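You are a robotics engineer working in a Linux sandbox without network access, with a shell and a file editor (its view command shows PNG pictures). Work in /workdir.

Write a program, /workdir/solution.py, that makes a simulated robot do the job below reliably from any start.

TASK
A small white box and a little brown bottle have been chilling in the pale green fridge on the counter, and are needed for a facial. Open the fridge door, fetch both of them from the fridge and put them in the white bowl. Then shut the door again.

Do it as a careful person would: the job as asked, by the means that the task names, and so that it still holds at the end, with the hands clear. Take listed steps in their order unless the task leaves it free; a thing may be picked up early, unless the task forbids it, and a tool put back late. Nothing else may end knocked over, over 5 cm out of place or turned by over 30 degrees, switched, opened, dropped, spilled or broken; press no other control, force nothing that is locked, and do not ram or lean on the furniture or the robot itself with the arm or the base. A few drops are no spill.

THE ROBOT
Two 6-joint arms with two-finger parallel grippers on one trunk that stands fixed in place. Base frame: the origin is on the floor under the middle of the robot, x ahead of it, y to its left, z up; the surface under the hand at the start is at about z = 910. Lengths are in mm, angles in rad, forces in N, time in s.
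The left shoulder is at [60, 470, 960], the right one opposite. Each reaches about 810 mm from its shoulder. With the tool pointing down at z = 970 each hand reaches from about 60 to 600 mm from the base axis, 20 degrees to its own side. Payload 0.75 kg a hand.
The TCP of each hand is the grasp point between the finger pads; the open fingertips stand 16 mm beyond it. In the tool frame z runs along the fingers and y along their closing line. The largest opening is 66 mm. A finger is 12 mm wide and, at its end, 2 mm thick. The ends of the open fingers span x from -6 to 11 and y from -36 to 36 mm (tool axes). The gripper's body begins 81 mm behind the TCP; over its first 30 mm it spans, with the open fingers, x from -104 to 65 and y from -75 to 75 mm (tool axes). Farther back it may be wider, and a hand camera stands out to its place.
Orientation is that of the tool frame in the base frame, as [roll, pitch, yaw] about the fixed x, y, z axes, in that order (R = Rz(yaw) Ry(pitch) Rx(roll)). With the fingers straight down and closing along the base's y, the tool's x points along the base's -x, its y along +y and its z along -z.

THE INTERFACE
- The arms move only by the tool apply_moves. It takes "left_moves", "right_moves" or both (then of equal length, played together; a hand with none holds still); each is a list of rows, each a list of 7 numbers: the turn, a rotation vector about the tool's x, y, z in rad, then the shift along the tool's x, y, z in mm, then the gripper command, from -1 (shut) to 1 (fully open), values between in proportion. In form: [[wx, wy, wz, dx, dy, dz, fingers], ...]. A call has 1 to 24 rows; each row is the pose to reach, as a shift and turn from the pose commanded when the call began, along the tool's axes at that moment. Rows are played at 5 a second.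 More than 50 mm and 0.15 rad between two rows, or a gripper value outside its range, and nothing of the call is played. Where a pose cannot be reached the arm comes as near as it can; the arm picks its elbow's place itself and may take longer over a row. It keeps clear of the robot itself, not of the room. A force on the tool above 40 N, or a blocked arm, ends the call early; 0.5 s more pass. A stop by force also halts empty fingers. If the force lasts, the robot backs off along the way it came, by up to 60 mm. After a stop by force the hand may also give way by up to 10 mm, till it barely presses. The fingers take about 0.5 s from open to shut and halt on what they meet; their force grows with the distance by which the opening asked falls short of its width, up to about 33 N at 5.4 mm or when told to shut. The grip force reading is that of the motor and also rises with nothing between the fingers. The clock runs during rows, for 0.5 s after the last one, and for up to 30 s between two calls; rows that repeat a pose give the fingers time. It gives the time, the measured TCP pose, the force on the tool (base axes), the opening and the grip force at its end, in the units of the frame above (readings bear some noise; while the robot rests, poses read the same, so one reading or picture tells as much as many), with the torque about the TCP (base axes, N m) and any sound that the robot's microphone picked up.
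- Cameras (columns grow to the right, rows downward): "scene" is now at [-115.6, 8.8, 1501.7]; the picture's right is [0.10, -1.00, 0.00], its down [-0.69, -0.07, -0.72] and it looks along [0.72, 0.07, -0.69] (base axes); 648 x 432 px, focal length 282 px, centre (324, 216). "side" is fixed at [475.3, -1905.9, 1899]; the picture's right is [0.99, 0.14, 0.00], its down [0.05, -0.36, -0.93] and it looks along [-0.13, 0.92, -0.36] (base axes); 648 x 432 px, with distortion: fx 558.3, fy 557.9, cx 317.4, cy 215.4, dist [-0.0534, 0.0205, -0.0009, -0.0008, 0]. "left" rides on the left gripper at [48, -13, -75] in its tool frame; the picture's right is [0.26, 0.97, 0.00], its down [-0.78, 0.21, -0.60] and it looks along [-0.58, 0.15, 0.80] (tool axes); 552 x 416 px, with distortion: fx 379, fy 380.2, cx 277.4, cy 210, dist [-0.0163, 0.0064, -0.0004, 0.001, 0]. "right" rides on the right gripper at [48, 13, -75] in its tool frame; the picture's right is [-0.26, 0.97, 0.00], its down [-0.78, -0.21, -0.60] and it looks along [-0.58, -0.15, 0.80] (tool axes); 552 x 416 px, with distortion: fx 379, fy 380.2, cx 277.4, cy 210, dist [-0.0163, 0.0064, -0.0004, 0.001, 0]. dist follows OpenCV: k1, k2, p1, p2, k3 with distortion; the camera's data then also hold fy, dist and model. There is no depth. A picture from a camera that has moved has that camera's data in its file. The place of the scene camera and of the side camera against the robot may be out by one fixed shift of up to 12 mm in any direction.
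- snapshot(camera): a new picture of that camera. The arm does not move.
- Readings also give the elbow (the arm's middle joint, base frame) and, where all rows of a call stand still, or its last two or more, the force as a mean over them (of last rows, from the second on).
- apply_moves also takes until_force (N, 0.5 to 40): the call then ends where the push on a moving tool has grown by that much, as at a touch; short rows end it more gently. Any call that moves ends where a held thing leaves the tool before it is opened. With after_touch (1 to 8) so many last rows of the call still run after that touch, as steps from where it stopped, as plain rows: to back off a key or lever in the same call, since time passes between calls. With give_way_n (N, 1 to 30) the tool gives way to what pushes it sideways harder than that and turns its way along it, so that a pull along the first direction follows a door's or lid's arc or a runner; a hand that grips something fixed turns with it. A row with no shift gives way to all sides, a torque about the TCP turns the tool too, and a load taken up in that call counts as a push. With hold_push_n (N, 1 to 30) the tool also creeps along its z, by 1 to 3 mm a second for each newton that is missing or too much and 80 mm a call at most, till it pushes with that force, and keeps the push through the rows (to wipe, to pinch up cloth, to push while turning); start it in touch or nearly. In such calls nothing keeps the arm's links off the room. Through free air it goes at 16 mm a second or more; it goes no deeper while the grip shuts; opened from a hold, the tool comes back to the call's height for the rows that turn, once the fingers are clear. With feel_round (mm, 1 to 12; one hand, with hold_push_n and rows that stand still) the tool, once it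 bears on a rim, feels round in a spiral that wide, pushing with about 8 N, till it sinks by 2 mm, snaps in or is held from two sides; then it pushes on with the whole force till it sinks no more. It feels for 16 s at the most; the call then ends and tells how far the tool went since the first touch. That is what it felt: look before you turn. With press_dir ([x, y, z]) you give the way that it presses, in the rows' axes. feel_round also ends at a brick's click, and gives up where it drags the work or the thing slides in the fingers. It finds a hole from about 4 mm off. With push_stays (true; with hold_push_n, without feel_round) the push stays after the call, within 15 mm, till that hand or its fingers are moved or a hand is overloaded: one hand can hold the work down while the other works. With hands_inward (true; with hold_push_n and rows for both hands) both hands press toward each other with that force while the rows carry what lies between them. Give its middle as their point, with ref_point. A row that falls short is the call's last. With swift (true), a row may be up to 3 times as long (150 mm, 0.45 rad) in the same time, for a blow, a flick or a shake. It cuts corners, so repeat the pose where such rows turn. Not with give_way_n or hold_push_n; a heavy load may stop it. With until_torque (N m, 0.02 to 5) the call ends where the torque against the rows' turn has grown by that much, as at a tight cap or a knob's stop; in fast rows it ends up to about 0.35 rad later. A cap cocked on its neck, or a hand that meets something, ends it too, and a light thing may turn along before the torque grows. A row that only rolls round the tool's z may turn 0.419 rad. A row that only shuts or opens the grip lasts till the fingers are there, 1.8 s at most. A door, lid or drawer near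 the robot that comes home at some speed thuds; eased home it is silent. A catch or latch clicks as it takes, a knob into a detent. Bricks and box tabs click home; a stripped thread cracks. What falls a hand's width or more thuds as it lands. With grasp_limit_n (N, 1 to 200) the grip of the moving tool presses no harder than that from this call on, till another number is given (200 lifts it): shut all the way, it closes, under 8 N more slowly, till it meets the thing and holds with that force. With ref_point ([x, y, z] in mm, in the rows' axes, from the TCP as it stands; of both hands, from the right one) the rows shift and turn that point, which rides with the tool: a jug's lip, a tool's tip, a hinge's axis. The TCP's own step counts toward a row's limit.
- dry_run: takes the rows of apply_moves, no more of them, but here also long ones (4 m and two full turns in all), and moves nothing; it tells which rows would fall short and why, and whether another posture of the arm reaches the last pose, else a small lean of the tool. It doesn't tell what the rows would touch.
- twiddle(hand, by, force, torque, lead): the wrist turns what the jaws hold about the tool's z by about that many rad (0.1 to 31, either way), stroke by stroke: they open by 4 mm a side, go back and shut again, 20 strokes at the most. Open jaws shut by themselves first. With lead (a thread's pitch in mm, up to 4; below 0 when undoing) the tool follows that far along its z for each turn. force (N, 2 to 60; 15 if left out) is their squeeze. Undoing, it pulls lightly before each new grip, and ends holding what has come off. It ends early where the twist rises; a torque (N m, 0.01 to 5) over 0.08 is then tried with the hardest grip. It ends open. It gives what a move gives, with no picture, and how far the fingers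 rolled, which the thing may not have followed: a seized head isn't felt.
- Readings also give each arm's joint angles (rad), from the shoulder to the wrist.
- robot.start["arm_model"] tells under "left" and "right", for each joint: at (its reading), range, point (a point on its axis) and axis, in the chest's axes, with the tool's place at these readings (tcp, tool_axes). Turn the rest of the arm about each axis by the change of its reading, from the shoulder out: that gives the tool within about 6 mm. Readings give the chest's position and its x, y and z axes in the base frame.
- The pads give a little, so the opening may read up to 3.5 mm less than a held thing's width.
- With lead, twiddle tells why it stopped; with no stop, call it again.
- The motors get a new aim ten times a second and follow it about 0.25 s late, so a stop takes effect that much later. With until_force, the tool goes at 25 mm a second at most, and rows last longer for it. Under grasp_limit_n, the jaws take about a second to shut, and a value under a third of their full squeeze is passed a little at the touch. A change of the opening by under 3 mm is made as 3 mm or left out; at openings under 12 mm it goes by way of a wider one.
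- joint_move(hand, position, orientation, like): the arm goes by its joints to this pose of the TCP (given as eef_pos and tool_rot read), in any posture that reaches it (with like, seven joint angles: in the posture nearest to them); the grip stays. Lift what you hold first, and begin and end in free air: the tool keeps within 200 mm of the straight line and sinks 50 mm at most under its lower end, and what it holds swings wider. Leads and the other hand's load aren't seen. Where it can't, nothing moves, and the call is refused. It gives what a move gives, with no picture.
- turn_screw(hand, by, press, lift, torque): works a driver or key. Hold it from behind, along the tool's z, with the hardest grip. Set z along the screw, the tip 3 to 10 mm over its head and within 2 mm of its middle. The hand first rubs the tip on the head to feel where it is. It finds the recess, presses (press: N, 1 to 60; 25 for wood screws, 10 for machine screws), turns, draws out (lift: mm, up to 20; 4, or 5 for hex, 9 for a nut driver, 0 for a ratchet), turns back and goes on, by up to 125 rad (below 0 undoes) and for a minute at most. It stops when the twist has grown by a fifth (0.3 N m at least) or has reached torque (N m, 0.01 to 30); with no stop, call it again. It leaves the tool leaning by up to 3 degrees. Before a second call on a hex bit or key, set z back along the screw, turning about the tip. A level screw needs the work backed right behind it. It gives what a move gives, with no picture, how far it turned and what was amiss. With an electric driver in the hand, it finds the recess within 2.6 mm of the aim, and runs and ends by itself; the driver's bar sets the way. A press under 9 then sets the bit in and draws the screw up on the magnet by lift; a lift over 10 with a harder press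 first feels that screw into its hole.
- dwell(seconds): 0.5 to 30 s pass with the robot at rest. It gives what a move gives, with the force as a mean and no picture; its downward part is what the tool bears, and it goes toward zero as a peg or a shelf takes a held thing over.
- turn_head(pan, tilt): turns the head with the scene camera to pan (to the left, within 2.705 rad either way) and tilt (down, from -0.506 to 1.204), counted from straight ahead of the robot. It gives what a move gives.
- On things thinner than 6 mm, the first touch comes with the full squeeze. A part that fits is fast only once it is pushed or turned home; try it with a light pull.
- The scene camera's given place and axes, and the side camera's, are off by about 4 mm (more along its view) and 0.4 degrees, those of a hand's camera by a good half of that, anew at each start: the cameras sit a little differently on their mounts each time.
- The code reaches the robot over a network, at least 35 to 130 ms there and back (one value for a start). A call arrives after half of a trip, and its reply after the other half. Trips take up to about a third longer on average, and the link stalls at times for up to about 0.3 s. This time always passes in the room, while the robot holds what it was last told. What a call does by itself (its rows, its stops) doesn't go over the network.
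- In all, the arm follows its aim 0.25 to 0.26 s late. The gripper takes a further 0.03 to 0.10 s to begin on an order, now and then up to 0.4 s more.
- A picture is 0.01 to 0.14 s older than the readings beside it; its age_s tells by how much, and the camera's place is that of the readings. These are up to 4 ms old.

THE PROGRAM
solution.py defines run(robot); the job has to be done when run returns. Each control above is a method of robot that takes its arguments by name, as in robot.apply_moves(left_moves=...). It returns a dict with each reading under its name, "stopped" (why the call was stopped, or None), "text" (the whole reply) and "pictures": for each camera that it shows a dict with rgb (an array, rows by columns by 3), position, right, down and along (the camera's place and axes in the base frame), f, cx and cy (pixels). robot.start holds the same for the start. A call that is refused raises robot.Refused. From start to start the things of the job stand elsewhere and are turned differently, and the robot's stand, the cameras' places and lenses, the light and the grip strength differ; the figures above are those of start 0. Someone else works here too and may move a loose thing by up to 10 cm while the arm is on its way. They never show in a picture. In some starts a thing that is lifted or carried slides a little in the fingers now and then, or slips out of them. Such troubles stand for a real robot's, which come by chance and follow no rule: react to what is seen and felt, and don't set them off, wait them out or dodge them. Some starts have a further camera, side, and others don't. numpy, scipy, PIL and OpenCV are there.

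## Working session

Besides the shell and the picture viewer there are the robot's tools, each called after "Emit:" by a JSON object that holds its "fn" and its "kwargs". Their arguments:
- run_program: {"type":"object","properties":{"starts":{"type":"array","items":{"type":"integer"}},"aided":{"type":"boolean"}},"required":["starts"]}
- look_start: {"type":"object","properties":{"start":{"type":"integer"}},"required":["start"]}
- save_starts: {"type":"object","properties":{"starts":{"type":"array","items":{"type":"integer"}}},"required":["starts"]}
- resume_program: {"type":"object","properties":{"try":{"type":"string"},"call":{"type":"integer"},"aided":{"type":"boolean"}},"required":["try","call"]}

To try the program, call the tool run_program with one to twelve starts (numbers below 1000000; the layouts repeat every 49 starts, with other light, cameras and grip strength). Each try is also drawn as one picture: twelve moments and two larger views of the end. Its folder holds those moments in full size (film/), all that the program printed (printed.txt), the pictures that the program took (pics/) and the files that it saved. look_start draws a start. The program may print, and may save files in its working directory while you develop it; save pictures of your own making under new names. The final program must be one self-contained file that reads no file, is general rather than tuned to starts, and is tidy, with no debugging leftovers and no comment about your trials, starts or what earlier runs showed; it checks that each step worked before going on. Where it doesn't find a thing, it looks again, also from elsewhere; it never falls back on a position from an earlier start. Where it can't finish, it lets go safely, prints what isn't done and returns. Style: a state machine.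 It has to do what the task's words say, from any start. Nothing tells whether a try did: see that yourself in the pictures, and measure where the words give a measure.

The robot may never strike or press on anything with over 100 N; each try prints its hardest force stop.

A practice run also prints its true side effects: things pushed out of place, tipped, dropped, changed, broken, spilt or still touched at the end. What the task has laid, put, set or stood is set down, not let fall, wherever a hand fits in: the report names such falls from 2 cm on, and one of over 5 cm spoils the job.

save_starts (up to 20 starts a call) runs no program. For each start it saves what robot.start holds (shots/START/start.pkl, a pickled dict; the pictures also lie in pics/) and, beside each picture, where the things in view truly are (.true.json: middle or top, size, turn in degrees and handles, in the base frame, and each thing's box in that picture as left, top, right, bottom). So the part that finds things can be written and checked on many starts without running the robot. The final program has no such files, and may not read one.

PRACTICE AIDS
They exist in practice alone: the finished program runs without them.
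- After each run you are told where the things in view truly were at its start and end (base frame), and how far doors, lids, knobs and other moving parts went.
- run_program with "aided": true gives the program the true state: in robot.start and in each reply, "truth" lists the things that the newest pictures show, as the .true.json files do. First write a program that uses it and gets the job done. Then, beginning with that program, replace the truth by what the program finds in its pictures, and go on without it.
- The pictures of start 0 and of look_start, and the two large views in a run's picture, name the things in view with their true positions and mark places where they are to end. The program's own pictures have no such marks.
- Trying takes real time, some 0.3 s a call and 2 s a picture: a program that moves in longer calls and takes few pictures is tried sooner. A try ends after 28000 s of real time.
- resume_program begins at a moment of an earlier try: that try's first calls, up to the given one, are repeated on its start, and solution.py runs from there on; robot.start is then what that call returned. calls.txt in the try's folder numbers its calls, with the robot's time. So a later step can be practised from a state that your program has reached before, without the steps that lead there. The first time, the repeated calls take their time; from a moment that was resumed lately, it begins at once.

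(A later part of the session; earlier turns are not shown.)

Emit:
{"fn": "run_program", "kwargs": {"starts": [17,2,24,27,33,40,5,9], "aided": true}}

```text
start 17: the program ran to its end; ended at 252 s after 207 calls; force stops 0; side effects: none; picture: runs/075_start17/film.png
truly, at the start (base frame, mm): skincare fridge door middle [563.0, 1.0, 1070.0], turned to 0.0 degrees (shut 0.0, open 115.0); manicure soak bowl middle [404.0, 213.0, 938.0], turned 94.0 degrees; eye gel box middle [600.0, -20.0, 1010.0], turned 90.0 degrees; cooling globe middle [500.0, 460.0, 972.0], turned 90.0 degrees; coconut oil bottle middle [530.0, 560.0, 979.0], turned -90.0 degrees; almond oil bottle middle [530.0, 660.0, 979.0], turned -90.0 degrees; cooling globe middle [620.0, 460.0, 972.0], turned 90.0 degrees; skincare fridge power switch middle [630.0, -139.0, 960.0], turned to -10.0 degrees (shut -10.0, open 10.0); teal wax pot middle [500.0, 780.0, 954.0], turned 90.0 degrees; jade roller stone middle [650.0, 345.0, 921.0], turned to 1.6 degrees (shut 0.0, open 360.0)
truly, at the end (base frame, mm): skincare fridge door middle [562.0, 1.0, 1070.0], turned to 0.0 degrees (shut 0.0, open 115.0); lavender oil bottle middle [423.0, 206.0, 960.0], turned 6.0 degrees; manicure soak bowl middle [404.0, 213.0, 938.0], turned 94.0 degrees; eye gel box middle [385.0, 210.0, 966.0], turned 101.0 degrees; cooling globe middle [500.0, 460.0, 972.0], turned 90.0 degrees; coconut oil bottle middle [530.0, 560.0, 979.0], turned -90.0 degrees; almond oil bottle middle [530.0, 660.0, 979.0], turned -90.0 degrees; cooling globe middle [620.0, 460.0, 972.0], turned 90.0 degrees
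truly, parts that move: skincare fridge door turns from 0 (shut) to 115 (open) degrees: 0 at the start, 0 to 96.7 on the way, 0 at the end; skincare fridge power switch turns from -10 (shut) to 10 (open) degrees: -10 at the start, -10 to -10 on the way, -10 at the end; jade roller stone turns from 0 (shut) to 360 (open) degrees: 1.6 at the start, 1.6 to 1.6 on the way, 1.6 at the end; right warming counter cupboard door turns from 0 (shut) to 94 (open) degrees: 0 at the start, 0 to 0 on the way, 0 at the end
lift: the bottle slipped out of the fingers
Both are in the bowl and the door is shut.

start 2: the program ran to its end; ended at 225 s after 176 calls; force stops 0; side effects: none; picture: runs/075_start2/film.png
truly, at the start (base frame, mm): skincare fridge door middle [463.0, -49.0, 1070.0], turned to 0.0 degrees (shut 0.0, open 115.0); manicure soak bowl middle [403.0, 282.0, 938.0], turned -23.0 degrees; coconut oil bottle middle [430.0, 510.0, 979.0], turned -90.0 degrees; cooling globe middle [400.0, 410.0, 972.0], turned 90.0 degrees; almond oil bottle middle [430.0, 610.0, 979.0], turned -90.0 degrees; cooling globe middle [520.0, 410.0, 972.0], turned 90.0 degrees; teal wax pot middle [400.0, 730.0, 954.0], turned 90.0 degrees; jade roller stone middle [550.0, 295.0, 921.0], turned to 1.6 degrees (shut 0.0, open 360.0); skincare fridge middle [620.0, -50.0, 1065.0], turned -90.0 degrees; massage oil warmer power switch middle [626.0, 555.0, 945.0], turned to -10.0 degrees (shut -10.0, open 10.0); jade roller middle [550.0, 233.0, 918.0], turned 180.0 degrees; massage oil warmer middle [680.0, 550.0, 965.0], turned -90.0 degrees
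truly, at the end (base frame, mm): skincare fridge door middle [462.0, -50.0, 1070.0], turned to 0.0 degrees (shut 0.0, open 115.0); lavender oil bottle middle [429.0, 284.0, 960.0], turned 105.0 degrees; manicure soak bowl middle [403.0, 282.0, 938.0], turned -23.0 degrees; eye gel box middle [383.0, 277.0, 966.0], turned -91.0 degrees; coconut oil bottle middle [430.0, 510.0, 979.0], turned -90.0 degrees; cooling globe middle [400.0, 410.0, 972.0], turned 90.0 degrees; almond oil bottle middle [430.0, 610.0, 979.0], turned -90.0 degrees; cooling globe middle [520.0, 410.0, 972.0], turned 90.0 degrees; teal wax pot middle [400.0, 730.0, 954.0], turned 90.0 degrees; jade roller stone middle [550.0, 295.0, 921.0], turned to 1.6 degrees (shut 0.0, open 360.0)
truly, parts that move: skincare fridge door turns from 0 (shut) to 115 (open) degrees: 0 at the start, 0 to 96.9 on the way, 0 at the end; jade roller stone turns from 0 (shut) to 360 (open) degrees: 1.6 at the start, 1.6 to 1.6 on the way, 1.6 at the end; massage oil warmer power switch turns from -10 (shut) to 10 (open) degrees: -10 at the start, -10 to -10 on the way, -10 at the end; right warming counter cupboard door turns from 0 (shut) to 94 (open) degrees: 0 at the start, 0 to 0 on the way, 0 at the end
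lift: the box slipped out of the fingers
Both are in the bowl and the door is shut.

start 24: the program ran to its end; ended at 353 s after 286 calls; force stops 0; side effects: eye gel box is still touched; eye gel box was dropped, not set down; eye gel box was let fall 21 cm into its place; picture: runs/075_start24/film.png
truly, at the start (base frame, mm): skincare fridge door middle [463.0, -49.0, 1070.0], turned to 0.0 degrees (shut 0.0, open 115.0); manicure soak bowl middle [318.0, 172.0, 938.0], turned -64.0 degrees; coconut oil bottle middle [430.0, 510.0, 979.0], turned -90.0 degrees; cooling globe middle [400.0, 410.0, 972.0], turned 90.0 degrees; almond oil bottle middle [430.0, 610.0, 979.0], turned -90.0 degrees; skincare fridge power switch middle [530.0, -189.0, 960.0], turned to -10.0 degrees (shut -10.0, open 10.0); cooling globe middle [520.0, 410.0, 972.0], turned 90.0 degrees; teal wax pot middle [400.0, 730.0, 954.0], turned 90.0 degrees; skincare fridge middle [620.0, -50.0, 1065.0], turned -90.0 degrees; jade roller stone middle [550.0, 295.0, 921.0], turned to 1.6 degrees (shut 0.0, open 360.0); massage oil warmer power switch middle [626.0, 555.0, 945.0], turned to -10.0 degrees (shut -10.0, open 10.0); jade roller middle [550.0, 233.0, 918.0], turned 180.0 degrees; massage oil warmer middle [680.0, 550.0, 965.0], turned -90.0 degrees
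truly, at the end (base frame, mm): skincare fridge door middle [313.0, -185.0, 1070.0], turned to 98.6 degrees (shut 0.0, open 115.0); lavender oil bottle middle [339.0, 160.0, 961.0], turned 85.0 degrees; manicure soak bowl middle [318.0, 172.0, 938.0], turned -64.0 degrees; eye gel box middle [145.0, -100.0, 849.0], turned 126.0 degrees; coconut oil bottle middle [430.0, 510.0, 979.0], turned -90.0 degrees; cooling globe middle [400.0, 410.0, 972.0], turned 90.0 degrees; almond oil bottle middle [430.0, 610.0, 979.0], turned -90.0 degrees; cooling globe middle [520.0, 410.0, 972.0], turned 90.0 degrees; teal wax pot middle [400.0, 730.0, 954.0], turned 90.0 degrees; jade roller stone middle [550.0, 295.0, 921.0], turned to 1.6 degrees (shut 0.0, open 360.0)
truly, parts that move: skincare fridge door turns from 0 (shut) to 115 (open) degrees: 0 at the start, 0 to 98.6 on the way, 98.6 at the end; skincare fridge power switch turns from -10 (shut) to 10 (open) degrees: -10 at the start, -10 to -10 on the way, -10 at the end; jade roller stone turns from 0 (shut) to 360 (open) degrees: 1.6 at the start, 1.6 to 1.6 on the way, 1.6 at the end; massage oil warmer power switch turns from -10 (shut) to 10 (open) degrees: -10 at the start, -10 to -10 on the way, -10 at the end; right warming counter cupboard door turns from 0 (shut) to 94 (open) degrees: 0 at the start, 0 to 0 on the way, 0 at the end
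lift: the box slipped out of the fingers
pick: the box isn't where it seemed to be
place: the box slipped out of the fingers
pick: the box isn't where it seemed to be
pick: the box isn't where it seemed to be
pick: the box isn't where it seemed to be
pick: the box isn't where it seemed to be
Not done: the box is not in the bowl; the door may not be shut

start 27: the program ran to its end; ended at 239 s after 189 calls; force stops 0; side effects: none; picture: runs/075_start27/film.png
truly, at the start (base frame, mm): skincare fridge door middle [463.0, -49.0, 1070.0], turned to 0.0 degrees (shut 0.0, open 115.0); manicure soak bowl middle [376.0, 226.0, 938.0], turned 61.0 degrees; skincare fridge power switch middle [530.0, -189.0, 960.0], turned to -10.0 degrees (shut -10.0, open 10.0); skincare fridge middle [620.0, -50.0, 1065.0], turned -90.0 degrees; jade roller middle [550.0, 233.0, 918.0], turned 180.0 degrees; cooling globe middle [400.0, 410.0, 972.0], turned 90.0 degrees; jade roller stone middle [550.0, 295.0, 921.0], turned to 1.6 degrees (shut 0.0, open 360.0)
truly, at the end (base frame, mm): skincare fridge door middle [455.0, -52.0, 1070.0], turned to 0.0 degrees (shut 0.0, open 115.0); lavender oil bottle middle [393.0, 230.0, 961.0], turned 96.0 degrees; manicure soak bowl middle [376.0, 226.0, 938.0], turned 60.0 degrees; eye gel box middle [328.0, 245.0, 979.0], turned -100.0 degrees; coconut oil bottle middle [430.0, 510.0, 979.0], turned -90.0 degrees; cooling globe middle [400.0, 410.0, 972.0], turned 90.0 degrees; almond oil bottle middle [430.0, 610.0, 979.0], turned -90.0 degrees; cooling globe middle [520.0, 410.0, 972.0], turned 90.0 degrees; teal wax pot middle [400.0, 730.0, 954.0], turned 90.0 degrees; jade roller stone middle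 [550.0, 295.0, 921.0], turned to 1.6 degrees (shut 0.0, open 360.0)
truly, parts that move: skincare fridge door turns from 0 (shut) to 115 (open) degrees: 0 at the start, 0 to 96.7 on the way, 0 at the end; skincare fridge power switch turns from -10 (shut) to 10 (open) degrees: -10 at the start, -10 to -10 on the way, -10 at the end; jade roller stone turns from 0 (shut) to 360 (open) degrees: 1.6 at the start, 1.6 to 1.6 on the way, 1.6 at the end; massage oil warmer power switch turns from -10 (shut) to 10 (open) degrees: -10 at the start, -10 to -10 on the way, -10 at the end; right warming counter cupboard door turns from 0 (shut) to 94 (open) degrees: 0 at the start, 0 to 0 on the way, 0 at the end
lift: the box slipped out of the fingers
Both are in the bowl and the door is shut.

start 33: the program ran to its end; ended at 242 s after 203 calls; force stops 0; side effects: none; picture: runs/075_start33/film.png
truly, at the start (base frame, mm): skincare fridge door middle [513.0, 1.0, 1070.0], turned to 0.0 degrees (shut 0.0, open 115.0); manicure soak bowl middle [375.0, 282.0, 938.0], turned 41.0 degrees; skincare fridge power switch middle [580.0, -139.0, 960.0], turned to -10.0 degrees (shut -10.0, open 10.0); skincare fridge middle [670.0, 0.0, 1065.0], turned -90.0 degrees
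truly, at the end (base frame, mm): skincare fridge door middle [511.0, 3.0, 1070.0], turned to 0.0 degrees (shut 0.0, open 115.0); lavender oil bottle middle [394.0, 272.0, 960.0], turned -119.0 degrees; manicure soak bowl middle [375.0, 282.0, 938.0], turned 41.0 degrees; eye gel box middle [360.0, 280.0, 966.0], turned 87.0 degrees; cooling globe middle [450.0, 460.0, 972.0], turned 90.0 degrees; coconut oil bottle middle [480.0, 560.0, 979.0], turned -90.0 degrees; almond oil bottle middle [480.0, 660.0, 979.0], turned -90.0 degrees; cooling globe middle [570.0, 460.0, 972.0], turned 90.0 degrees; jade roller stone middle [600.0, 345.0, 921.0], turned to 1.6 degrees (shut 0.0, open 360.0)
truly, parts that move: skincare fridge door turns from 0 (shut) to 115 (open) degrees: 0 at the start, 0 to 95.9 on the way, 0 at the end; skincare fridge power switch turns from -10 (shut) to 10 (open) degrees: -10 at the start, -10 to -10 on the way, -10 at the end; jade roller stone turns from 0 (shut) to 360 (open) degrees: 1.6 at the start, 1.6 to 1.6 on the way, 1.6 at the end; right warming counter cupboard door turns from 0 (shut) to 94 (open) degrees: 0 at the start, 0 to 0 on the way, 0 at the end; massage oil warmer power switch turns from -10 (shut) to 10 (open) degrees: -10 at the start, -10 to -10 on the way, -10 at the end
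lift: the bottle slipped out of the fingers
Both are in the bowl and the door is shut.

start 40: the program ran to its end; ended at 241 s after 210 calls; force stops 1, the hardest at 40 N; side effects: none; picture: runs/075_start40/film.png
truly, at the start (base frame, mm): skincare fridge door middle [563.0, 51.0, 1070.0], turned to 0.0 degrees (shut 0.0, open 115.0); manicure soak bowl middle [482.0, 227.0, 938.0], turned 106.0 degrees; cooling globe middle [500.0, 510.0, 972.0], turned 90.0 degrees
truly, at the end (base frame, mm): skincare fridge door middle [562.0, 51.0, 1070.0], turned to 0.0 degrees (shut 0.0, open 115.0); lavender oil bottle middle [495.0, 249.0, 960.0], turned 95.0 degrees; manicure soak bowl middle [476.0, 256.0, 938.0], turned 106.0 degrees; eye gel box middle [460.0, 252.0, 966.0], turned 93.0 degrees; cooling globe middle [500.0, 510.0, 972.0], turned 90.0 degrees; coconut oil bottle middle [530.0, 610.0, 979.0], turned -90.0 degrees; almond oil bottle middle [530.0, 710.0, 979.0], turned -90.0 degrees; cooling globe middle [620.0, 510.0, 972.0], turned 90.0 degrees
truly, parts that move: skincare fridge door turns from 0 (shut) to 115 (open) degrees: 0 at the start, 0 to 95.8 on the way, 0 at the end; jade roller stone turns from 0 (shut) to 360 (open) degrees: 1.6 at the start, 1.6 to 1.6 on the way, 1.6 at the end; skincare fridge power switch turns from -10 (shut) to 10 (open) degrees: -10 at the start, -10 to -10 on the way, -10 at the end
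lift: the bottle slipped out of the fingers
Both are in the bowl and the door is shut.

start 5: the program ran to its end; ended at 243 s after 202 calls; force stops 0; side effects: none; picture: runs/075_start5/film.png
truly, at the start (base frame, mm): skincare fridge door middle [463.0, -49.0, 1070.0], turned to 0.0 degrees (shut 0.0, open 115.0); manicure soak bowl middle [414.0, 183.0, 938.0], turned 96.0 degrees; coconut oil bottle middle [430.0, 510.0, 979.0], turned -90.0 degrees; cooling globe middle [400.0, 410.0, 972.0], turned 90.0 degrees; almond oil bottle middle [430.0, 610.0, 979.0], turned -90.0 degrees; cooling globe middle [520.0, 410.0, 972.0], turned 90.0 degrees; skincare fridge power switch middle [530.0, -189.0, 960.0], turned to -10.0 degrees (shut -10.0, open 10.0); teal wax pot middle [400.0, 730.0, 954.0], turned 90.0 degrees; jade roller stone middle [550.0, 295.0, 921.0], turned to 1.6 degrees (shut 0.0, open 360.0); massage oil warmer power switch middle [626.0, 555.0, 945.0], turned to -10.0 degrees (shut -10.0, open 10.0); skincare fridge middle [620.0, -50.0, 1065.0], turned -90.0 degrees; jade roller middle [550.0, 233.0, 918.0], turned -180.0 degrees; massage oil warmer middle [680.0, 550.0, 965.0], turned -90.0 degrees
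truly, at the end (base frame, mm): skincare fridge door middle [461.0, -47.0, 1070.0], turned to 0.0 degrees (shut 0.0, open 115.0); lavender oil bottle middle [437.0, 182.0, 960.0], turned 91.0 degrees; manicure soak bowl middle [414.0, 183.0, 938.0], turned 96.0 degrees; eye gel box middle [392.0, 193.0, 966.0], turned -109.0 degrees; coconut oil bottle middle [430.0, 510.0, 979.0], turned -90.0 degrees; cooling globe middle [400.0, 410.0, 972.0], turned 90.0 degrees; almond oil bottle middle [430.0, 610.0, 979.0], turned -90.0 degrees; cooling globe middle [520.0, 410.0, 972.0], turned 90.0 degrees; teal wax pot middle [400.0, 730.0, 954.0], turned 90.0 degrees; jade roller stone middle [550.0, 295.0, 921.0], turned to 1.6 degrees (shut 0.0, open 360.0); skincare fridge power switch middle [527.0, -188.0, 960.0], turned to -10.0 degrees (shut -10.0, open 10.0)
truly, parts that move: skincare fridge door turns from 0 (shut) to 115 (open) degrees: 0 at the start, 0 to 95.6 on the way, 0 at the end; skincare fridge power switch turns from -10 (shut) to 10 (open) degrees: -10 at the start, -10 to -10 on the way, -10 at the end; jade roller stone turns from 0 (shut) to 360 (open) degrees: 1.6 at the start, 1.6 to 1.6 on the way, 1.6 at the end; massage oil warmer power switch turns from -10 (shut) to 10 (open) degrees: -10 at the start, -10 to -10 on the way, -10 at the end
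lift: the box slipped out of the fingers
pick: the box isn't where it seemed to be
Both are in the bowl and the door is shut.

start 9: the program ran to its end; ended at 239 s after 200 calls; force stops 0; side effects: none; picture: runs/075_start9/film.png
truly, at the start (base frame, mm): skincare fridge door middle [513.0, 1.0, 1070.0], turned to 0.0 degrees (shut 0.0, open 115.0); manicure soak bowl middle [367.0, 246.0, 938.0], turned 69.0 degrees; cooling globe middle [450.0, 460.0, 972.0], turned 90.0 degrees; jade roller middle [600.0, 283.0, 918.0], turned 180.0 degrees; jade roller stone middle [600.0, 345.0, 921.0], turned to 1.6 degrees (shut 0.0, open 360.0); skincare fridge middle [670.0, 0.0, 1065.0], turned -90.0 degrees; cooling globe middle [570.0, 460.0, 972.0], turned 90.0 degrees
truly, at the end (base frame, mm): skincare fridge door middle [512.0, 1.0, 1070.0], turned to 0.0 degrees (shut 0.0, open 115.0); lavender oil bottle middle [393.0, 238.0, 960.0], turned 110.0 degrees; manicure soak bowl middle [367.0, 246.0, 938.0], turned 69.0 degrees; eye gel box middle [351.0, 247.0, 966.0], turned 82.0 degrees; cooling globe middle [450.0, 460.0, 972.0], turned 90.0 degrees; coconut oil bottle middle [480.0, 560.0, 979.0], turned -90.0 degrees; almond oil bottle middle [480.0, 660.0, 979.0], turned -90.0 degrees; cooling globe middle [570.0, 460.0, 972.0], turned 90.0 degrees; jade roller stone middle [600.0, 345.0, 921.0], turned to 1.6 degrees (shut 0.0, open 360.0)
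truly, parts that move: skincare fridge door turns from 0 (shut) to 115 (open) degrees: 0 at the start, 0 to 96.8 on the way, 0 at the end; jade roller stone turns from 0 (shut) to 360 (open) degrees: 1.6 at the start, 1.6 to 1.6 on the way, 1.6 at the end
lift: the bottle slipped out of the fingers
Both are in the bowl and the door is shut.
```

```bash
cd /workdir && grep -n "INJECT" runs/075_start24/log.txt; awk '/INJECT/{f=1} f' runs/075_start24/log.txt | grep -v see_anywhere | cut -c1-230 | sed -n 1,130p
```

```text
188:   INJECT drop box 3 0.2
   INJECT drop box 3 0.2
114 lift.carry l t126 at [ 464.3  -75.2 1069.4] err [  7.4  -5.9 -26.1] lead [ 1.8 -0.2 10. ] F [ 13.7 -26.2   1.8] w 34.2 gf 6.4 q [1.09, 0.63, 0.0, 0.98, -0.95, 0.74, -2.07] 
115 lift.carry l t128 at [ 439.6  -62.2 1085. ] err [  7.6  -5.3 -21.7] lead [ 1.8 -0.2 10. ] F [ 12.6 -22.7   2. ] w 42.2 gf 0.1 q [1.13, 0.53, 0.0, 1.11, -1.0, 0.74, -1.99] 
116 lift.carry l t128 at [ 418.5  -54.9 1112.1] err [  7.1  -8.3 -19.6] lead [ 1.8 -0.2 10. ] F [ 10.  -21.4   2.3] w 42.2 gf 0.0 q [1.16, 0.46, 0.0, 1.13, -0.98, 0.8, -2.02] 
117 lift.carry.grip l t132 at [ 416.8  -53.7 1111.5] err [  5.4  -7.1 -20.2] lead [ 1.8 -0.2 10. ] F [  6.3 -16.7   1.1] w 0.0 gf 19.6 q [1.16, 0.46, 0.0, 1.14, -0.98, 0.8, -2.02] 
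118 lift.carry.carry l t133 at [ 414.   -50.5 1098.4] err [  6.7  -5.9 -19.5] lead [ 1.8 -0.2 10. ] F [  9.7 -22.9   2.1] w 0.0 gf 19.4 q [1.17, 0.44, 0.0, 1.2, -1.02, 0.78, -1.95] 
!! lift: the box slipped out of the fingers
== find_item
119 find_item.grip l t134 at [ 412.7  -50.5 1098. ] err [  5.4  -5.9 -19.9] lead [ 1.8 -0.2 10. ] F [  5.9 -15.4  -1. ] w 65.7 gf 0.0 q [1.17, 0.44, 0.0, 1.21, -1.02, 0.78, -1.96] 
120 find_item.withdraw l t136 at [ 337.2  -16.2 1154.1] err [  4.3  -8.6 -13.2] lead [ 1.8 -0.2 10. ] F [  6.8 -19.8   4.5] w 65.7 gf 0.0 q [1.3, 0.22, 0.0, 1.37, -1.03, 0.92, -1.94] 
121 find_item.withdraw l t137 at [ 300.6  190.6 1191. ] err [ 3.  -6.9  1.9] lead [ 1.8 -0.2 10. ] F [  0.7 -11.1   7.6] w 65.7 gf 0.1 q [1.2, -0.48, 0.0, 2.0, -0.96, 0.87, -2.06] 
122 find_item.withdraw.travel l t139 at [ 280.8  296.1 1193.8] err [ 0.8 -3.9 -6.2] lead [0. 0. 4.] F [ 4.3 -3.6 -3.6] w 65.7 gf 0.1 q [1.27, -0.62, 0.0, 2.0, -0.96, 1.36, -1.97] 
123 find_item.overviews.overview SNAP scene door [313, -185, 1070] 98.6 | bowl [318, 172, 938] -64.0 | fridge [618, -50, 1065] -91.0 | bottle [339, 160, 961] 85.0 | box [397, -47, 926] 92.0 90|
   see_bowl [330.7 176.8 910. ] q0.98 s0.70
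   see_cabinet [634.2 -46.7 910. ] -1.4 q0.79 s0.54
   see_in_fridge box [ 500.7 -103.5 1010.5] s0.06
== search
124 search.see_in_bowl.sight_bowl l t141 at [ 269.4  171.9 1087.3] err [ 0.4 -0.5  5.6] lead [0. 0. 4.] F [ 0.1 -1.2  8.3] w 65.7 gf 0.1 q [1.39, -0.37, 0.0, 2.24, -1.24, 0.95, -1.51] 
125 see_in_bowl.sight_bowl.overview SNAP scene door [313, -185, 1070] 98.6 | bowl [318, 172, 938] -64.0 | fridge [618, -50, 1065] -91.0 | bottle [339, 160, 961] 85.0 | box [397, -47, 926] 92.0 90|
   see_bowl [330.5 175.1 910. ] q0.94 s0.55
126 see_in_bowl.sight_bowl.look SNAP left door [313, -185, 1070] 98.6 | bowl [318, 172, 938] -64.0 | fridge [618, -50, 1065] -91.0 | bottle [339, 160, 961] 85.0 | box [397, -47, 926] 92.0 90|
   spot_bowl [-20.3 -20.6  12.3] [ 1.7 -3.7  0. ] q1.00
   marks box 0
127 search.withdraw l t142 at [ 193.4  201.  1132.8] err [-0.2 -2.4 -7.2] lead [0. 0. 4.] F [ 2.8 -1.8 -9.2] w 65.7 gf 0.0 q [1.74, -0.5, 0.0, 2.18, -1.14, 1.34, -1.6] 
128 search.withdraw.travel l t144 at [ 278.7  294.1 1192.7] err [-1.3 -5.9 -7.3] lead [0. 0. 4.] F [-2.4 -1.7 -7.4] w 65.7 gf 0.0 q [1.29, -0.62, 0.0, 2.0, -0.97, 1.37, -1.95] 
129 search.overview SNAP scene door [313, -185, 1070] 98.6 | bowl [318, 172, 938] -64.0 | fridge [618, -50, 1065] -91.0 | bottle [339, 160, 961] 85.0 | box [397, -47, 926] 92.0 90|
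130 search.look_at l t146 at [ 316.4   15.3 1134.2] err [-2.2 -0.4 -5.9] lead [0. 0. 4.] F [-5.7 14.1 -6.8] w 65.7 gf 0.1 q [1.3, 0.07, 0.0, 1.61, -1.04, 0.81, -1.88] 
131 search.look_at.look SNAP left door [313, -185, 1070] 98.6 | bowl [318, 172, 938] -64.0 | fridge [618, -50, 1065] -91.0 | bottle [339, 160, 961] 85.0 | box [397, -47, 926] 92.0 90|
   votes 2.05 [412.  -48.  926.5] [1. 0. 0.] False | 1.77 [372.  -40.  962.5] [0. 0. 1.] False | 1.52 [442.2 -42.  948.8] [0.9 0.1 0.5] False |
132 search.withdraw l t148 at [ 252.4   49.8 1181.7] err [  3.8  -7.7 -11.4] lead [0. 0. 4.] F [  2.9 -13.5   3.2] w 65.7 gf 0.0 q [1.46, -0.09, 0.0, 1.64, -1.02, 1.02, -1.93] 
133 search.withdraw l t150 at [ 270.2  212.9 1194.9] err [ 0.7 -6.3 -2.8] lead [0. 0. 4.] F [  0.2 -11.2   7.8] w 65.7 gf 0.1 q [1.25, -0.61, 0.0, 2.04, -0.85, 0.92, -2.18] 
134 search.withdraw.travel l t151 at [ 279.7  295.1 1194.1] err [-0.3 -4.9 -5.9] lead [0. 0. 4.] F [ 2.  -1.  -8.4] w 65.7 gf 0.0 q [1.28, -0.62, 0.0, 2.0, -0.96, 1.36, -1.97] 
== pick
   plan box merit 7.5 165.0 45.0 0.0 room 18 stretch 535
135 pick.travel.joint_move l t154 at [ 337.5  241.8 1157.7] err [ 57.5 -58.2 -42.3] lead [0. 0. 4.] F [-8.1  7.4 -8.7] w 65.7 gf 0.0 q [0.94, -0.38, 0.0, 1.82, -0.51, 1.12, 0.75] 
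136 pick l t157 at [ 272.9  -40.7 1002.7] err [-3.1 -1.6  2.1] lead [0. 0. 4.] F [-0.7 -2.9  6.5] w 65.7 gf 0.1 q [1.41, 0.46, 0.0, 1.3, -0.78, 1.14, 1.39] 
137 pick.settle l t158 at [275.9 -39.2 999.4] err [-0.1 -0.1 -1.2] lead [2.5 1.3 2.3] F [-0.4 -6.2  7.3] w 65.7 gf 0.1 q [1.4, 0.46, 0.0, 1.31, -0.78, 1.13, 1.4] 
138 pick.look SNAP left door [313, -185, 1070] 98.6 | bowl [318, 172, 938] -64.0 | fridge [618, -50, 1065] -91.0 | bottle [339, 160, 961] 85.0 | box [397, -47, 926] 92.0 90|
   item [-24.  -19.4  20.2] [ 1.3 -2.7 -2.9] q0.85
139 pick l t160 at [322.4 -49.3 981.9] err [ 0.2  3.7 -6.1] lead [2.5 1.3 2.3] F [-6.6 20.1 -0.9] w 65.7 gf 0.1 q [1.31, 0.53, 0.0, 1.25, -0.76, 1.03, 1.28] 
140 pick.settle l t161 at [323.  -52.9 986.4] err [ 0.8  0.1 -1.6] lead [ 2.3 -1.7  7.1] F [-5.7 22.1 -3.7] w 65.7 gf 0.0 q [1.31, 0.54, 0.0, 1.23, -0.75, 1.04, 1.27] 
141 pick.look SNAP left door [313, -185, 1070] 98.6 | bowl [318, 172, 938] -64.0 | fridge [618, -50, 1065] -91.0 | bottle [339, 160, 961] 85.0 | box [305, -46, 926] 92.0 90|
   item [-36.5 -11.4  10.6] [13.  -1.1 -2.7] q0.41
!! pick: the box isn't where it seemed to be
== find_item
142 find_item.grip l t162 at [323.  -53.1 986.6] err [ 0.8 -0.1 -1.4] lead [ 2.3 -1.7  7.1] F [-3.9 15.6 -2.4] w 65.7 gf 0.1 q [1.31, 0.54, 0.0, 1.23, -0.75, 1.04, 1.27] 
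143 find_item.withdraw l t164 at [ 265.7  -35.3 1132.9] err [ 4.1 -1.9 -7.1] lead [ 2.3 -1.7  7.1] F [ -1.6  18.2 -11. ] w 65.7 gf 0.1 q [1.42, 0.43, 0.0, 0.92, -0.69, 1.44, 1.06] 
144 find_item.withdraw l t166 at [ 277.4  181.7 1180.4] err [ 3.5 -7.2  0.4] lead [ 2.3 -1.7  7.1] F [  2.3 -12.5   9.9] w 65.7 gf 0.0 q [1.24, -0.3, 0.0, 1.67, -0.62, 1.32, 0.94] 
145 withdraw.travel.joint_move l t169 at [ 280.6  294.9 1199.1] err [  6.7 106.   19.1] lead [0. 0. 4.] F [  4.7 -10.1   8. ] w 65.7 gf 0.1 q [1.27, -0.62, 0.0, 1.98, -0.95, 1.36, -1.96] 
146 find_item.overviews.overview SNAP scene door [313, -185, 1070] 98.6 | bowl [318, 172, 938] -64.0 | fridge [618, -50, 1065] -91.0 | bottle [339, 160, 961] 85.0 | box [305, -46, 926] 92.0 90|
   see_bowl [330.7 176.9 910. ] q0.98 s0.70
   see_cabinet [634.4 -46.7 910. ] -1.4 q0.78 s0.54
   see_in_fridge box [ 541.  -101.4 1010.5] s0.05
== search
147 search.see_in_bowl.sight_bowl l t171 at [ 268.4  175.2 1083.9] err [-0.3  1.9  1.6] lead [0. 0. 4.] F [-1.2 -0.8  5.3] w 65.7 gf 0.1 q [1.4, -0.38, 0.0, 2.26, -1.25, 0.95, -1.49] 
148 see_in_bowl.sight_bowl.overview SNAP scene door [313, -185, 1070] 98.6 | bowl [318, 172, 938] -64.0 | fridge [618, -50, 1065] -91.0 | bottle [339, 160, 961] 85.0 | box [305, -46, 926] 92.0 90|
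   see_bowl [330.4 175.  910. ] q0.94 s0.55
149 see_in_bowl.sight_bowl.look SNAP left door [313, -185, 1070] 98.6 | bowl [318, 172, 938] -64.0 | fridge [618, -50, 1065] -91.0 | bottle [339, 160, 961] 85.0 | box [305, -46, 926] 92.0 90|
   spot_bowl [-20.7 -20.8  12.1] [ 1.7 -3.7 -0. ] q1.00
   marks box 0
150 search.withdraw l t173 at [ 193.2  201.7 1132.3] err [-0.  -2.6 -7.7] lead [0. 0. 4.] F [ 2.1 -2.5 -8.5] w 65.7 gf 0.0 q [1.74, -0.5, 0.0, 2.18, -1.13, 1.34, -1.59] 
151 search.withdraw.travel l t174 at [ 279.3  296.7 1195.5] err [-0.7 -3.3 -4.5] lead [0. 0. 4.] F [-2.3 -1.6 -6.9] w 65.7 gf 0.0 q [1.28, -0.62, 0.0, 1.99, -0.96, 1.37, -1.97] 
152 search.overview SNAP scene door [313, -185, 1070] 98.6 | bowl [318, 172, 938] -64.0 | fridge [618, -50, 1065] -91.0 | bottle [339, 160, 961] 85.0 | box [305, -46, 926] 92.0 90|
153 search.look_at l t177 at [ 236.9   31.6 1136.6] err [ 2.6  3.1 -3.2] lead [0. 0. 4.] F [-1.9 14.2 -4.6] w 65.7 gf 0.2 q [1.46, -0.09, 0.0, 1.79, -1.07, 0.83, -1.83] 
154 search.look_at.look SNAP left door [313, -185, 1070] 98.6 | bowl [318, 172, 938] -64.0 | fridge [618, -50, 1065] -91.0 | bottle [339, 160, 961] 85.0 | box [305, -46, 926] 92.0 90|
   votes 2.05 [316.  -44.  926.5] [1. 0. 0.] False | 1.44 [264.  -40.  962.5] [0. 0. 1.] False |
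155 search.withdraw l t179 at [ 171.5   74.  1181.2] err [  1.   -5.4 -11.7] lead [0. 0. 4.] F [ 0.8 -3.8 -6.4] w 65.7 gf 0.0 q [1.68, -0.23, 0.0, 1.79, -1.03, 1.09, -1.89] 
156 search.withdraw l t180 at [ 243.2  221.7 1197.2] err [-0.3 -4.8 -0.4] lead [0. 0. 4.] F [ 0.2 -8.6  7.7] w 65.7 gf 0.1 q [1.27, -0.71, 0.0, 2.08, -0.73, 0.88, -2.34] 
157 search.withdraw.travel l t182 at [ 278.8  300.  1198.9] err [-1.2  0.  -1.1] lead [0. 0. 4.] F [ -2.1   6.9 -10.4] w 65.7 gf 0.0 q [1.27, -0.64, 0.0, 2.0, -0.96, 1.35, -1.97] 
== pick
   plan box merit 9.0 175.0 45.0 0.0 room 18 stretch 534
158 pick.travel.joint_move l t185 at [ 337.3  241.5 1157.6] err [ 57.3 -58.5 -42.4] lead [0. 0. 4.] F [-7.3  8.5 -7.1] w 65.7 gf 0.0 q [1.0, -0.32, 0.0, 1.77, -0.63, 1.24, 0.98] 
159 pick l t188 at [176.2 -50.8 998.6] err [-1.2 -0.5 -2. ] lead [0. 0. 4.] F [-1.5 -4.7  7. ] w 65.7 gf 0.0 q [1.62, 0.57, 0.0, 1.13, -0.78, 1.45, 1.62] 
160 pick.look SNAP left door [313, -185, 1070] 98.6 | bowl [318, 172, 938] -64.0 | fridge [618, -50, 1065] -91.0 | bottle [339, 160, 961] 85.0 | box [305, -46, 926] 92.0 90|
   item [-20.8 -23.1  21.1] [ 0.3 -1.8 -2.6] q1.00
161 pick l t189 at [225.2 -59.9 985.7] err [-2.5  0.5 -3.5] lead [0. 0. 4.] F [-1.2  6.6  3.1] w 65.7 gf 0.0 q [1.52, 0.6, 0.0, 1.13, -0.79, 1.34, 1.55] 
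162 pick.settle l t190 at [227.5 -59.9 986.6] err [-0.2  0.5 -2.6] lead [ 2.  -0.4  6.8] F [-2.6 22.5 -3.4] w 65.7 gf 0.1 q [1.52, 0.6, 0.0, 1.13, -0.79, 1.34, 1.53] 
163 pick.settle l t191 at [228.3 -60.4 987.8] err [ 0.6  0.  -1.4] lead [ 2.1 -0.8  8.8] F [-1.6 22.8 -3.4] w 65.7 gf 0.0 q [1.51, 0.6, 0.0, 1.12, -0.79, 1.34, 1.53] 
164 pick.look SNAP left door [313, -185, 1070] 98.6 | bowl [318, 172, 938] -64.0 | fridge [618, -50, 1065] -91.0 | bottle [339, 160, 961] 85.0 | box [305, -46, 926] 92.0 90|
   item [-18.4 -19.1  18. ] [ 0.7 -2.1 -2.6] q0.95
165 pick l t192 at [252.5 -60.4 969.6] err [ 1.4 -1.3  4.8] lead [ 2.1 -0.8  8.8] F [-1.1 -3.6  6.3] w 65.7 gf 0.1 q [1.47, 0.61, 0.0, 1.15, -0.79, 1.27, 1.54] 
166 pick.settle l t193 at [252.1 -59.4 965.4] err [ 1.  -0.3  0.6] lead [1.  0.2 5. ] F [-0.1 -4.9  6.5] w 65.7 gf 0.1 q [1.47, 0.62, 0.0, 1.16, -0.8, 1.26, 1.55] 
167 pick.look SNAP left door [313, -185, 1070] 98.6 | bowl [318, 172, 938] -64.0 | fridge [618, -50, 1065] -91.0 | bottle [339, 160, 961] 85.0 | box [305, -46, 926] 92.0 90|
   item [-19.5 -18.7  15.9] [ 0.8 -2.6 -3. ] q0.92
168 pick l t195 at [266.3 -62.2 945.4] err [-1.3 -1.4  0.6] lead [1.  0.2 5. ] F [-0.6 -4.4  5.4] w 65.7 gf 0.1 q [1.44, 0.65, 0.0, 1.18, -0.81, 1.21, 1.56] 
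169 pick.grip l t198 at [267.8 -61.3 943.4] err [ 0.2 -0.5 -1.4] lead [1.  0.2 5. ] F [-2.   7.1  3.3] w 36.1 gf 6.1 q [1.44, 0.65, 0.0, 1.19, -0.81, 1.2, 1.56] 
== lift
170 lift.carry.carry l t199 at [267.4 -58.  951.3] err [  1.9   2.5 -23.5] lead [1.  0.2 5. ] F [-0.5  5.4 -8.2] w 35.7 gf 7.0 q [1.44, 0.65, 0.0, 1.16, -0.8, 1.25, 1.51] 
171 lift.settle l t200 at [267.  -60.3 963.2] err [  1.5   0.2 -11.6] lead [-0.5 -1.8 18. ] F [ 0.6  4.4 -8. ] w 35.7 gf 6.9 q [1.44, 0.65, 0.0, 1.12, -0.79, 1.28, 1.48] 
172 lift.carry.carry l t203 at [ 257.8  -63.4 1055.6] err [ 0.7 -4.1 -9.2] lead [-0.5 -1.8 18. ] F [  1.    7.4 -10.1] w 35.5 gf 7.7 q [1.46, 0.64, 0.0, 0.82, -0.75, 1.52, 1.28] 
== place
173 place.withdraw l t205 at [ 194.6  -50.7 1150. ] err [ 0.5 -0.3  6.6] lead [-0.5 -1.8 18. ] F [ 0.2 -3.5  1.8] w 14.5 gf 0.1 q [1.58, 0.7, 0.0, 0.38, -0.81, 1.84, 1.12] STOP stopped in row 5 (left hand): the held thing left the
174 place.withdraw l t207 at [ 249.   180.5 1195.2] err [-2.7 -3.2 17.9] lead [-0.5 -1.8 18. ] F [ -0.3 -12.7   9.7] w 0.0 gf 0.1 q [1.39, -0.24, 0.0, 1.57, -0.73, 1.54, 1.16] 
175 withdraw.travel.joint_move l t210 at [ 280.1  295.3 1198.5] err [ 28.4 111.6  21.2] lead [0. 0. 4.] F [ -0.9 -10.3   9. ] w 0.0 gf 0.1 q [1.28, -0.62, 0.0, 1.98, -0.96, 1.37, -1.96] 
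176 place.carry.carry l t211 at [ 281.4  297.8 1115.1] err [ 1.4 -2.2 -0. ] lead [0. 0. 4.] F [  0.9 -11.3   6.3] w 0.0 gf 0.2 q [1.26, -0.65, 0.0, 2.28, -1.02, 1.21, -1.74] 
!! place: the box slipped out of the fingers
== find_item
177 find_item.grip l t213 at [ 281.9  298.5 1113.6] err [ 1.9 -1.5 -1.5] lead [0. 0. 4.] F [-0.5 -9.5  3.8] w 65.9 gf 0.0 q [1.26, -0.65, 0.0, 2.28, -1.02, 1.2, -1.73] 
178 find_item.withdraw l t214 at [ 281.7  299.  1133.8] err [ 1.7 -1.  -6.2] lead [0. 0. 4.] F [ 2.8 -0.3 -8.3] w 65.9 gf 0.1 q [1.26, -0.65, 0.0, 2.22, -1.0, 1.25, -1.8] 
179 find_item.withdraw.travel l t215 at [ 280.1  301.9 1198.8] err [ 0.1  1.9 -1.2] lead [0. 0. 4.] F [ 1.3  8.1 -9.3] w 65.9 gf 0.1 q [1.27, -0.64, 0.0, 2.0, -0.96, 1.36, -1.96] 
180 find_item.overviews.overview SNAP scene door [313, -185, 1070] 98.6 | bowl [318, 172, 938] -64.0 | fridge [618, -50, 1065] -91.0 | bottle [339, 160, 961] 85.0 | box [145, -100, 849] 126.0 90|
   see_bowl [330.7 176.9 910. ] q0.98 s0.70
   see_cabinet [633.8 -46.6 910. ] -1.4 q0.80 s0.54
   see_in_fridge box [ 536.5 -101.3 1010.5] s0.05
== search
181 search.see_in_bowl.sight_bowl l t217 at [ 266.4  175.1 1086.7] err [-2.   1.9  4.6] lead [0. 0. 4.] F [-0.2 -0.9  7.1] w 65.9 gf 0.0 q [1.4, -0.38, 0.0, 2.25, -1.23, 0.95, -1.51] 
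182 see_in_bowl.sight_bowl.overview SNAP scene door [313, -185, 1070] 98.6 | bowl [318, 172, 938] -64.0 | fridge [618, -50, 1065] -91.0 | bottle [339, 160, 961] 85.0 | box [145, -100, 849] 126.0 90|
   see_bowl [330.7 175.1 910. ] q0.91 s0.55
183 see_in_bowl.sight_bowl.look SNAP left door [313, -185, 1070] 98.6 | bowl [318, 172, 938] -64.0 | fridge [618, -50, 1065] -91.0 | bottle [339, 160, 961] 85.0 | box [145, -100, 849] 126.0 90|
   spot_bowl [-21.  -20.8  12.1] [ 1.6 -3.8  0. ] q1.00
   marks box 0
184 search.withdraw l t218 at [ 193.   202.4 1134.1] err [ 0.1 -1.7 -5.9] lead [0. 0. 4.] F [ 1.8 -1.8 -8.8] w 65.9 gf 0.1 q [1.74, -0.51, 0.0, 2.18, -1.14, 1.35, -1.6] 
185 search.withdraw.travel l t220 at [ 278.3  296.3 1193.5] err [-1.7 -3.7 -6.5] lead [0. 0. 4.] F [-2.6 -0.6 -7.4] w 65.9 gf 0.0 q [1.29, -0.62, 0.0, 2.0, -0.96, 1.37, -1.96] 
186 search.overview SNAP scene door [313, -185, 1070] 98.6 | bowl [318, 172, 938] -64.0 | fridge [618, -50, 1065] -91.0 | bottle [339, 160, 961] 85.0 | box [145, -100, 849] 126.0 90|
187 search.look_at l t222 at [ 358.4   33.7 1158.6] err [-1.7  1.2 -6.6] lead [0. 0. 4.] F [-6.3 14.2 -4.9] w 65.9 gf 0.1 q [1.24, 0.08, 0.0, 1.63, -1.32, 0.82, -1.66] 
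188 search.look_at.look SNAP left door [313, -185, 1070] 98.6 | bowl [318, 172, 938] -64.0 | fridge [618, -50, 1065] -91.0 | bottle [339, 160, 961] 85.0 | box [145, -100, 849] 126.0 90|
189 search.look_at l t225 at [ 313.4   26.7 1137.2] err [  3.7  -4.8 -20.1] lead [0. 0. 4.] F [ 1.2  0.9 -8.3] w 65.9 gf 0.1 q [1.26, 0.07, 0.0, 1.49, -0.71, 0.94, -2.22] 
190 search.look_at.look SNAP left door [313, -185, 1070] 98.6 | bowl [318, 172, 938] -64.0 | fridge [618, -50, 1065] -91.0 | bottle [339, 160, 961] 85.0 | box [145, -100, 849] 126.0 90|
191 search.look_at l t227 at [ 285.4  121.5 1149.8] err [ 2.6 -4.5 -7.5] lead [0. 0. 4.] F [  6.1 -13.5   6.1] w 65.9 gf 0.1 q [1.28, -0.24, 0.0, 1.8, -0.76, 0.98, -2.13] 
192 search.look_at.look SNAP left door [313, -185, 1070] 98.6 | bowl [318, 172, 938] -64.0 | fridge [618, -50, 1065] -91.0 | bottle [339, 160, 961] 85.0 | box [145, -100, 849] 126.0 90|
193 search.withdraw l t229 at [ 218.9  156.8 1215.5] err [ 1.  -4.2 -8.4] lead [0. 0. 4.] F [ 2.9 -2.4 -8.6] w 65.9 gf 0.1 q [1.5, -0.36, 0.0, 1.69, -0.79, 1.31, -2.14] 
194 search.withdraw l t230 at [ 258.6  248.7 1207.4] err [-0.7 -5.  -0.6] lead [0. 0. 4.] F [ 1.1 -8.3  8.6] w 65.9 gf 0.1 q [1.21, -0.64, 0.0, 1.91, -0.62, 1.15, -2.39] 
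195 search.withdraw.travel l t232 at [ 278.7  300.3 1204.4] err [-1.3  0.3  4.4] lead [0. 0. 4.] F [2.9 0.8 6.1] w 65.9 gf 0.1 q [1.27, -0.64, 0.0, 1.98, -0.95, 1.36, -1.97] 
== pick
   plan box merit -12.4 -30.0 60.0 0.0 room 6 stretch 405
196 pick l t237 at [ 227.4  146.  1090.8] err [-1.2  0.6  3.7] lead [0. 0. 4.] F [-0.5 -0.9  7.1] w 65.9 gf 0.1 q [1.15, -0.16, 0.0, 1.68, -0.11, 1.35, -1.12] 
197 pick.settle l t238 at [ 228.9  145.7 1087.5] err [0.3 0.3 0.4] lead [ 1.  -0.5  1. ] F [-1.  -1.3  7.7] w 65.9 gf 0.1 q [1.15, -0.16, 0.0, 1.68, -0.11, 1.34, -1.12] 
198 pick.look SNAP left door [313, -185, 1070] 98.6 | bowl [318, 172, 938] -64.0 | fridge [618, -50, 1065] -91.0 | bottle [339, 160, 961] 85.0 | box [145, -100, 849] 126.0 90|
   item [-35.1  -3.8 -27.1] [-7.9  3.6  9.8] q0.54
!! pick: the box isn't where it seemed to be
```

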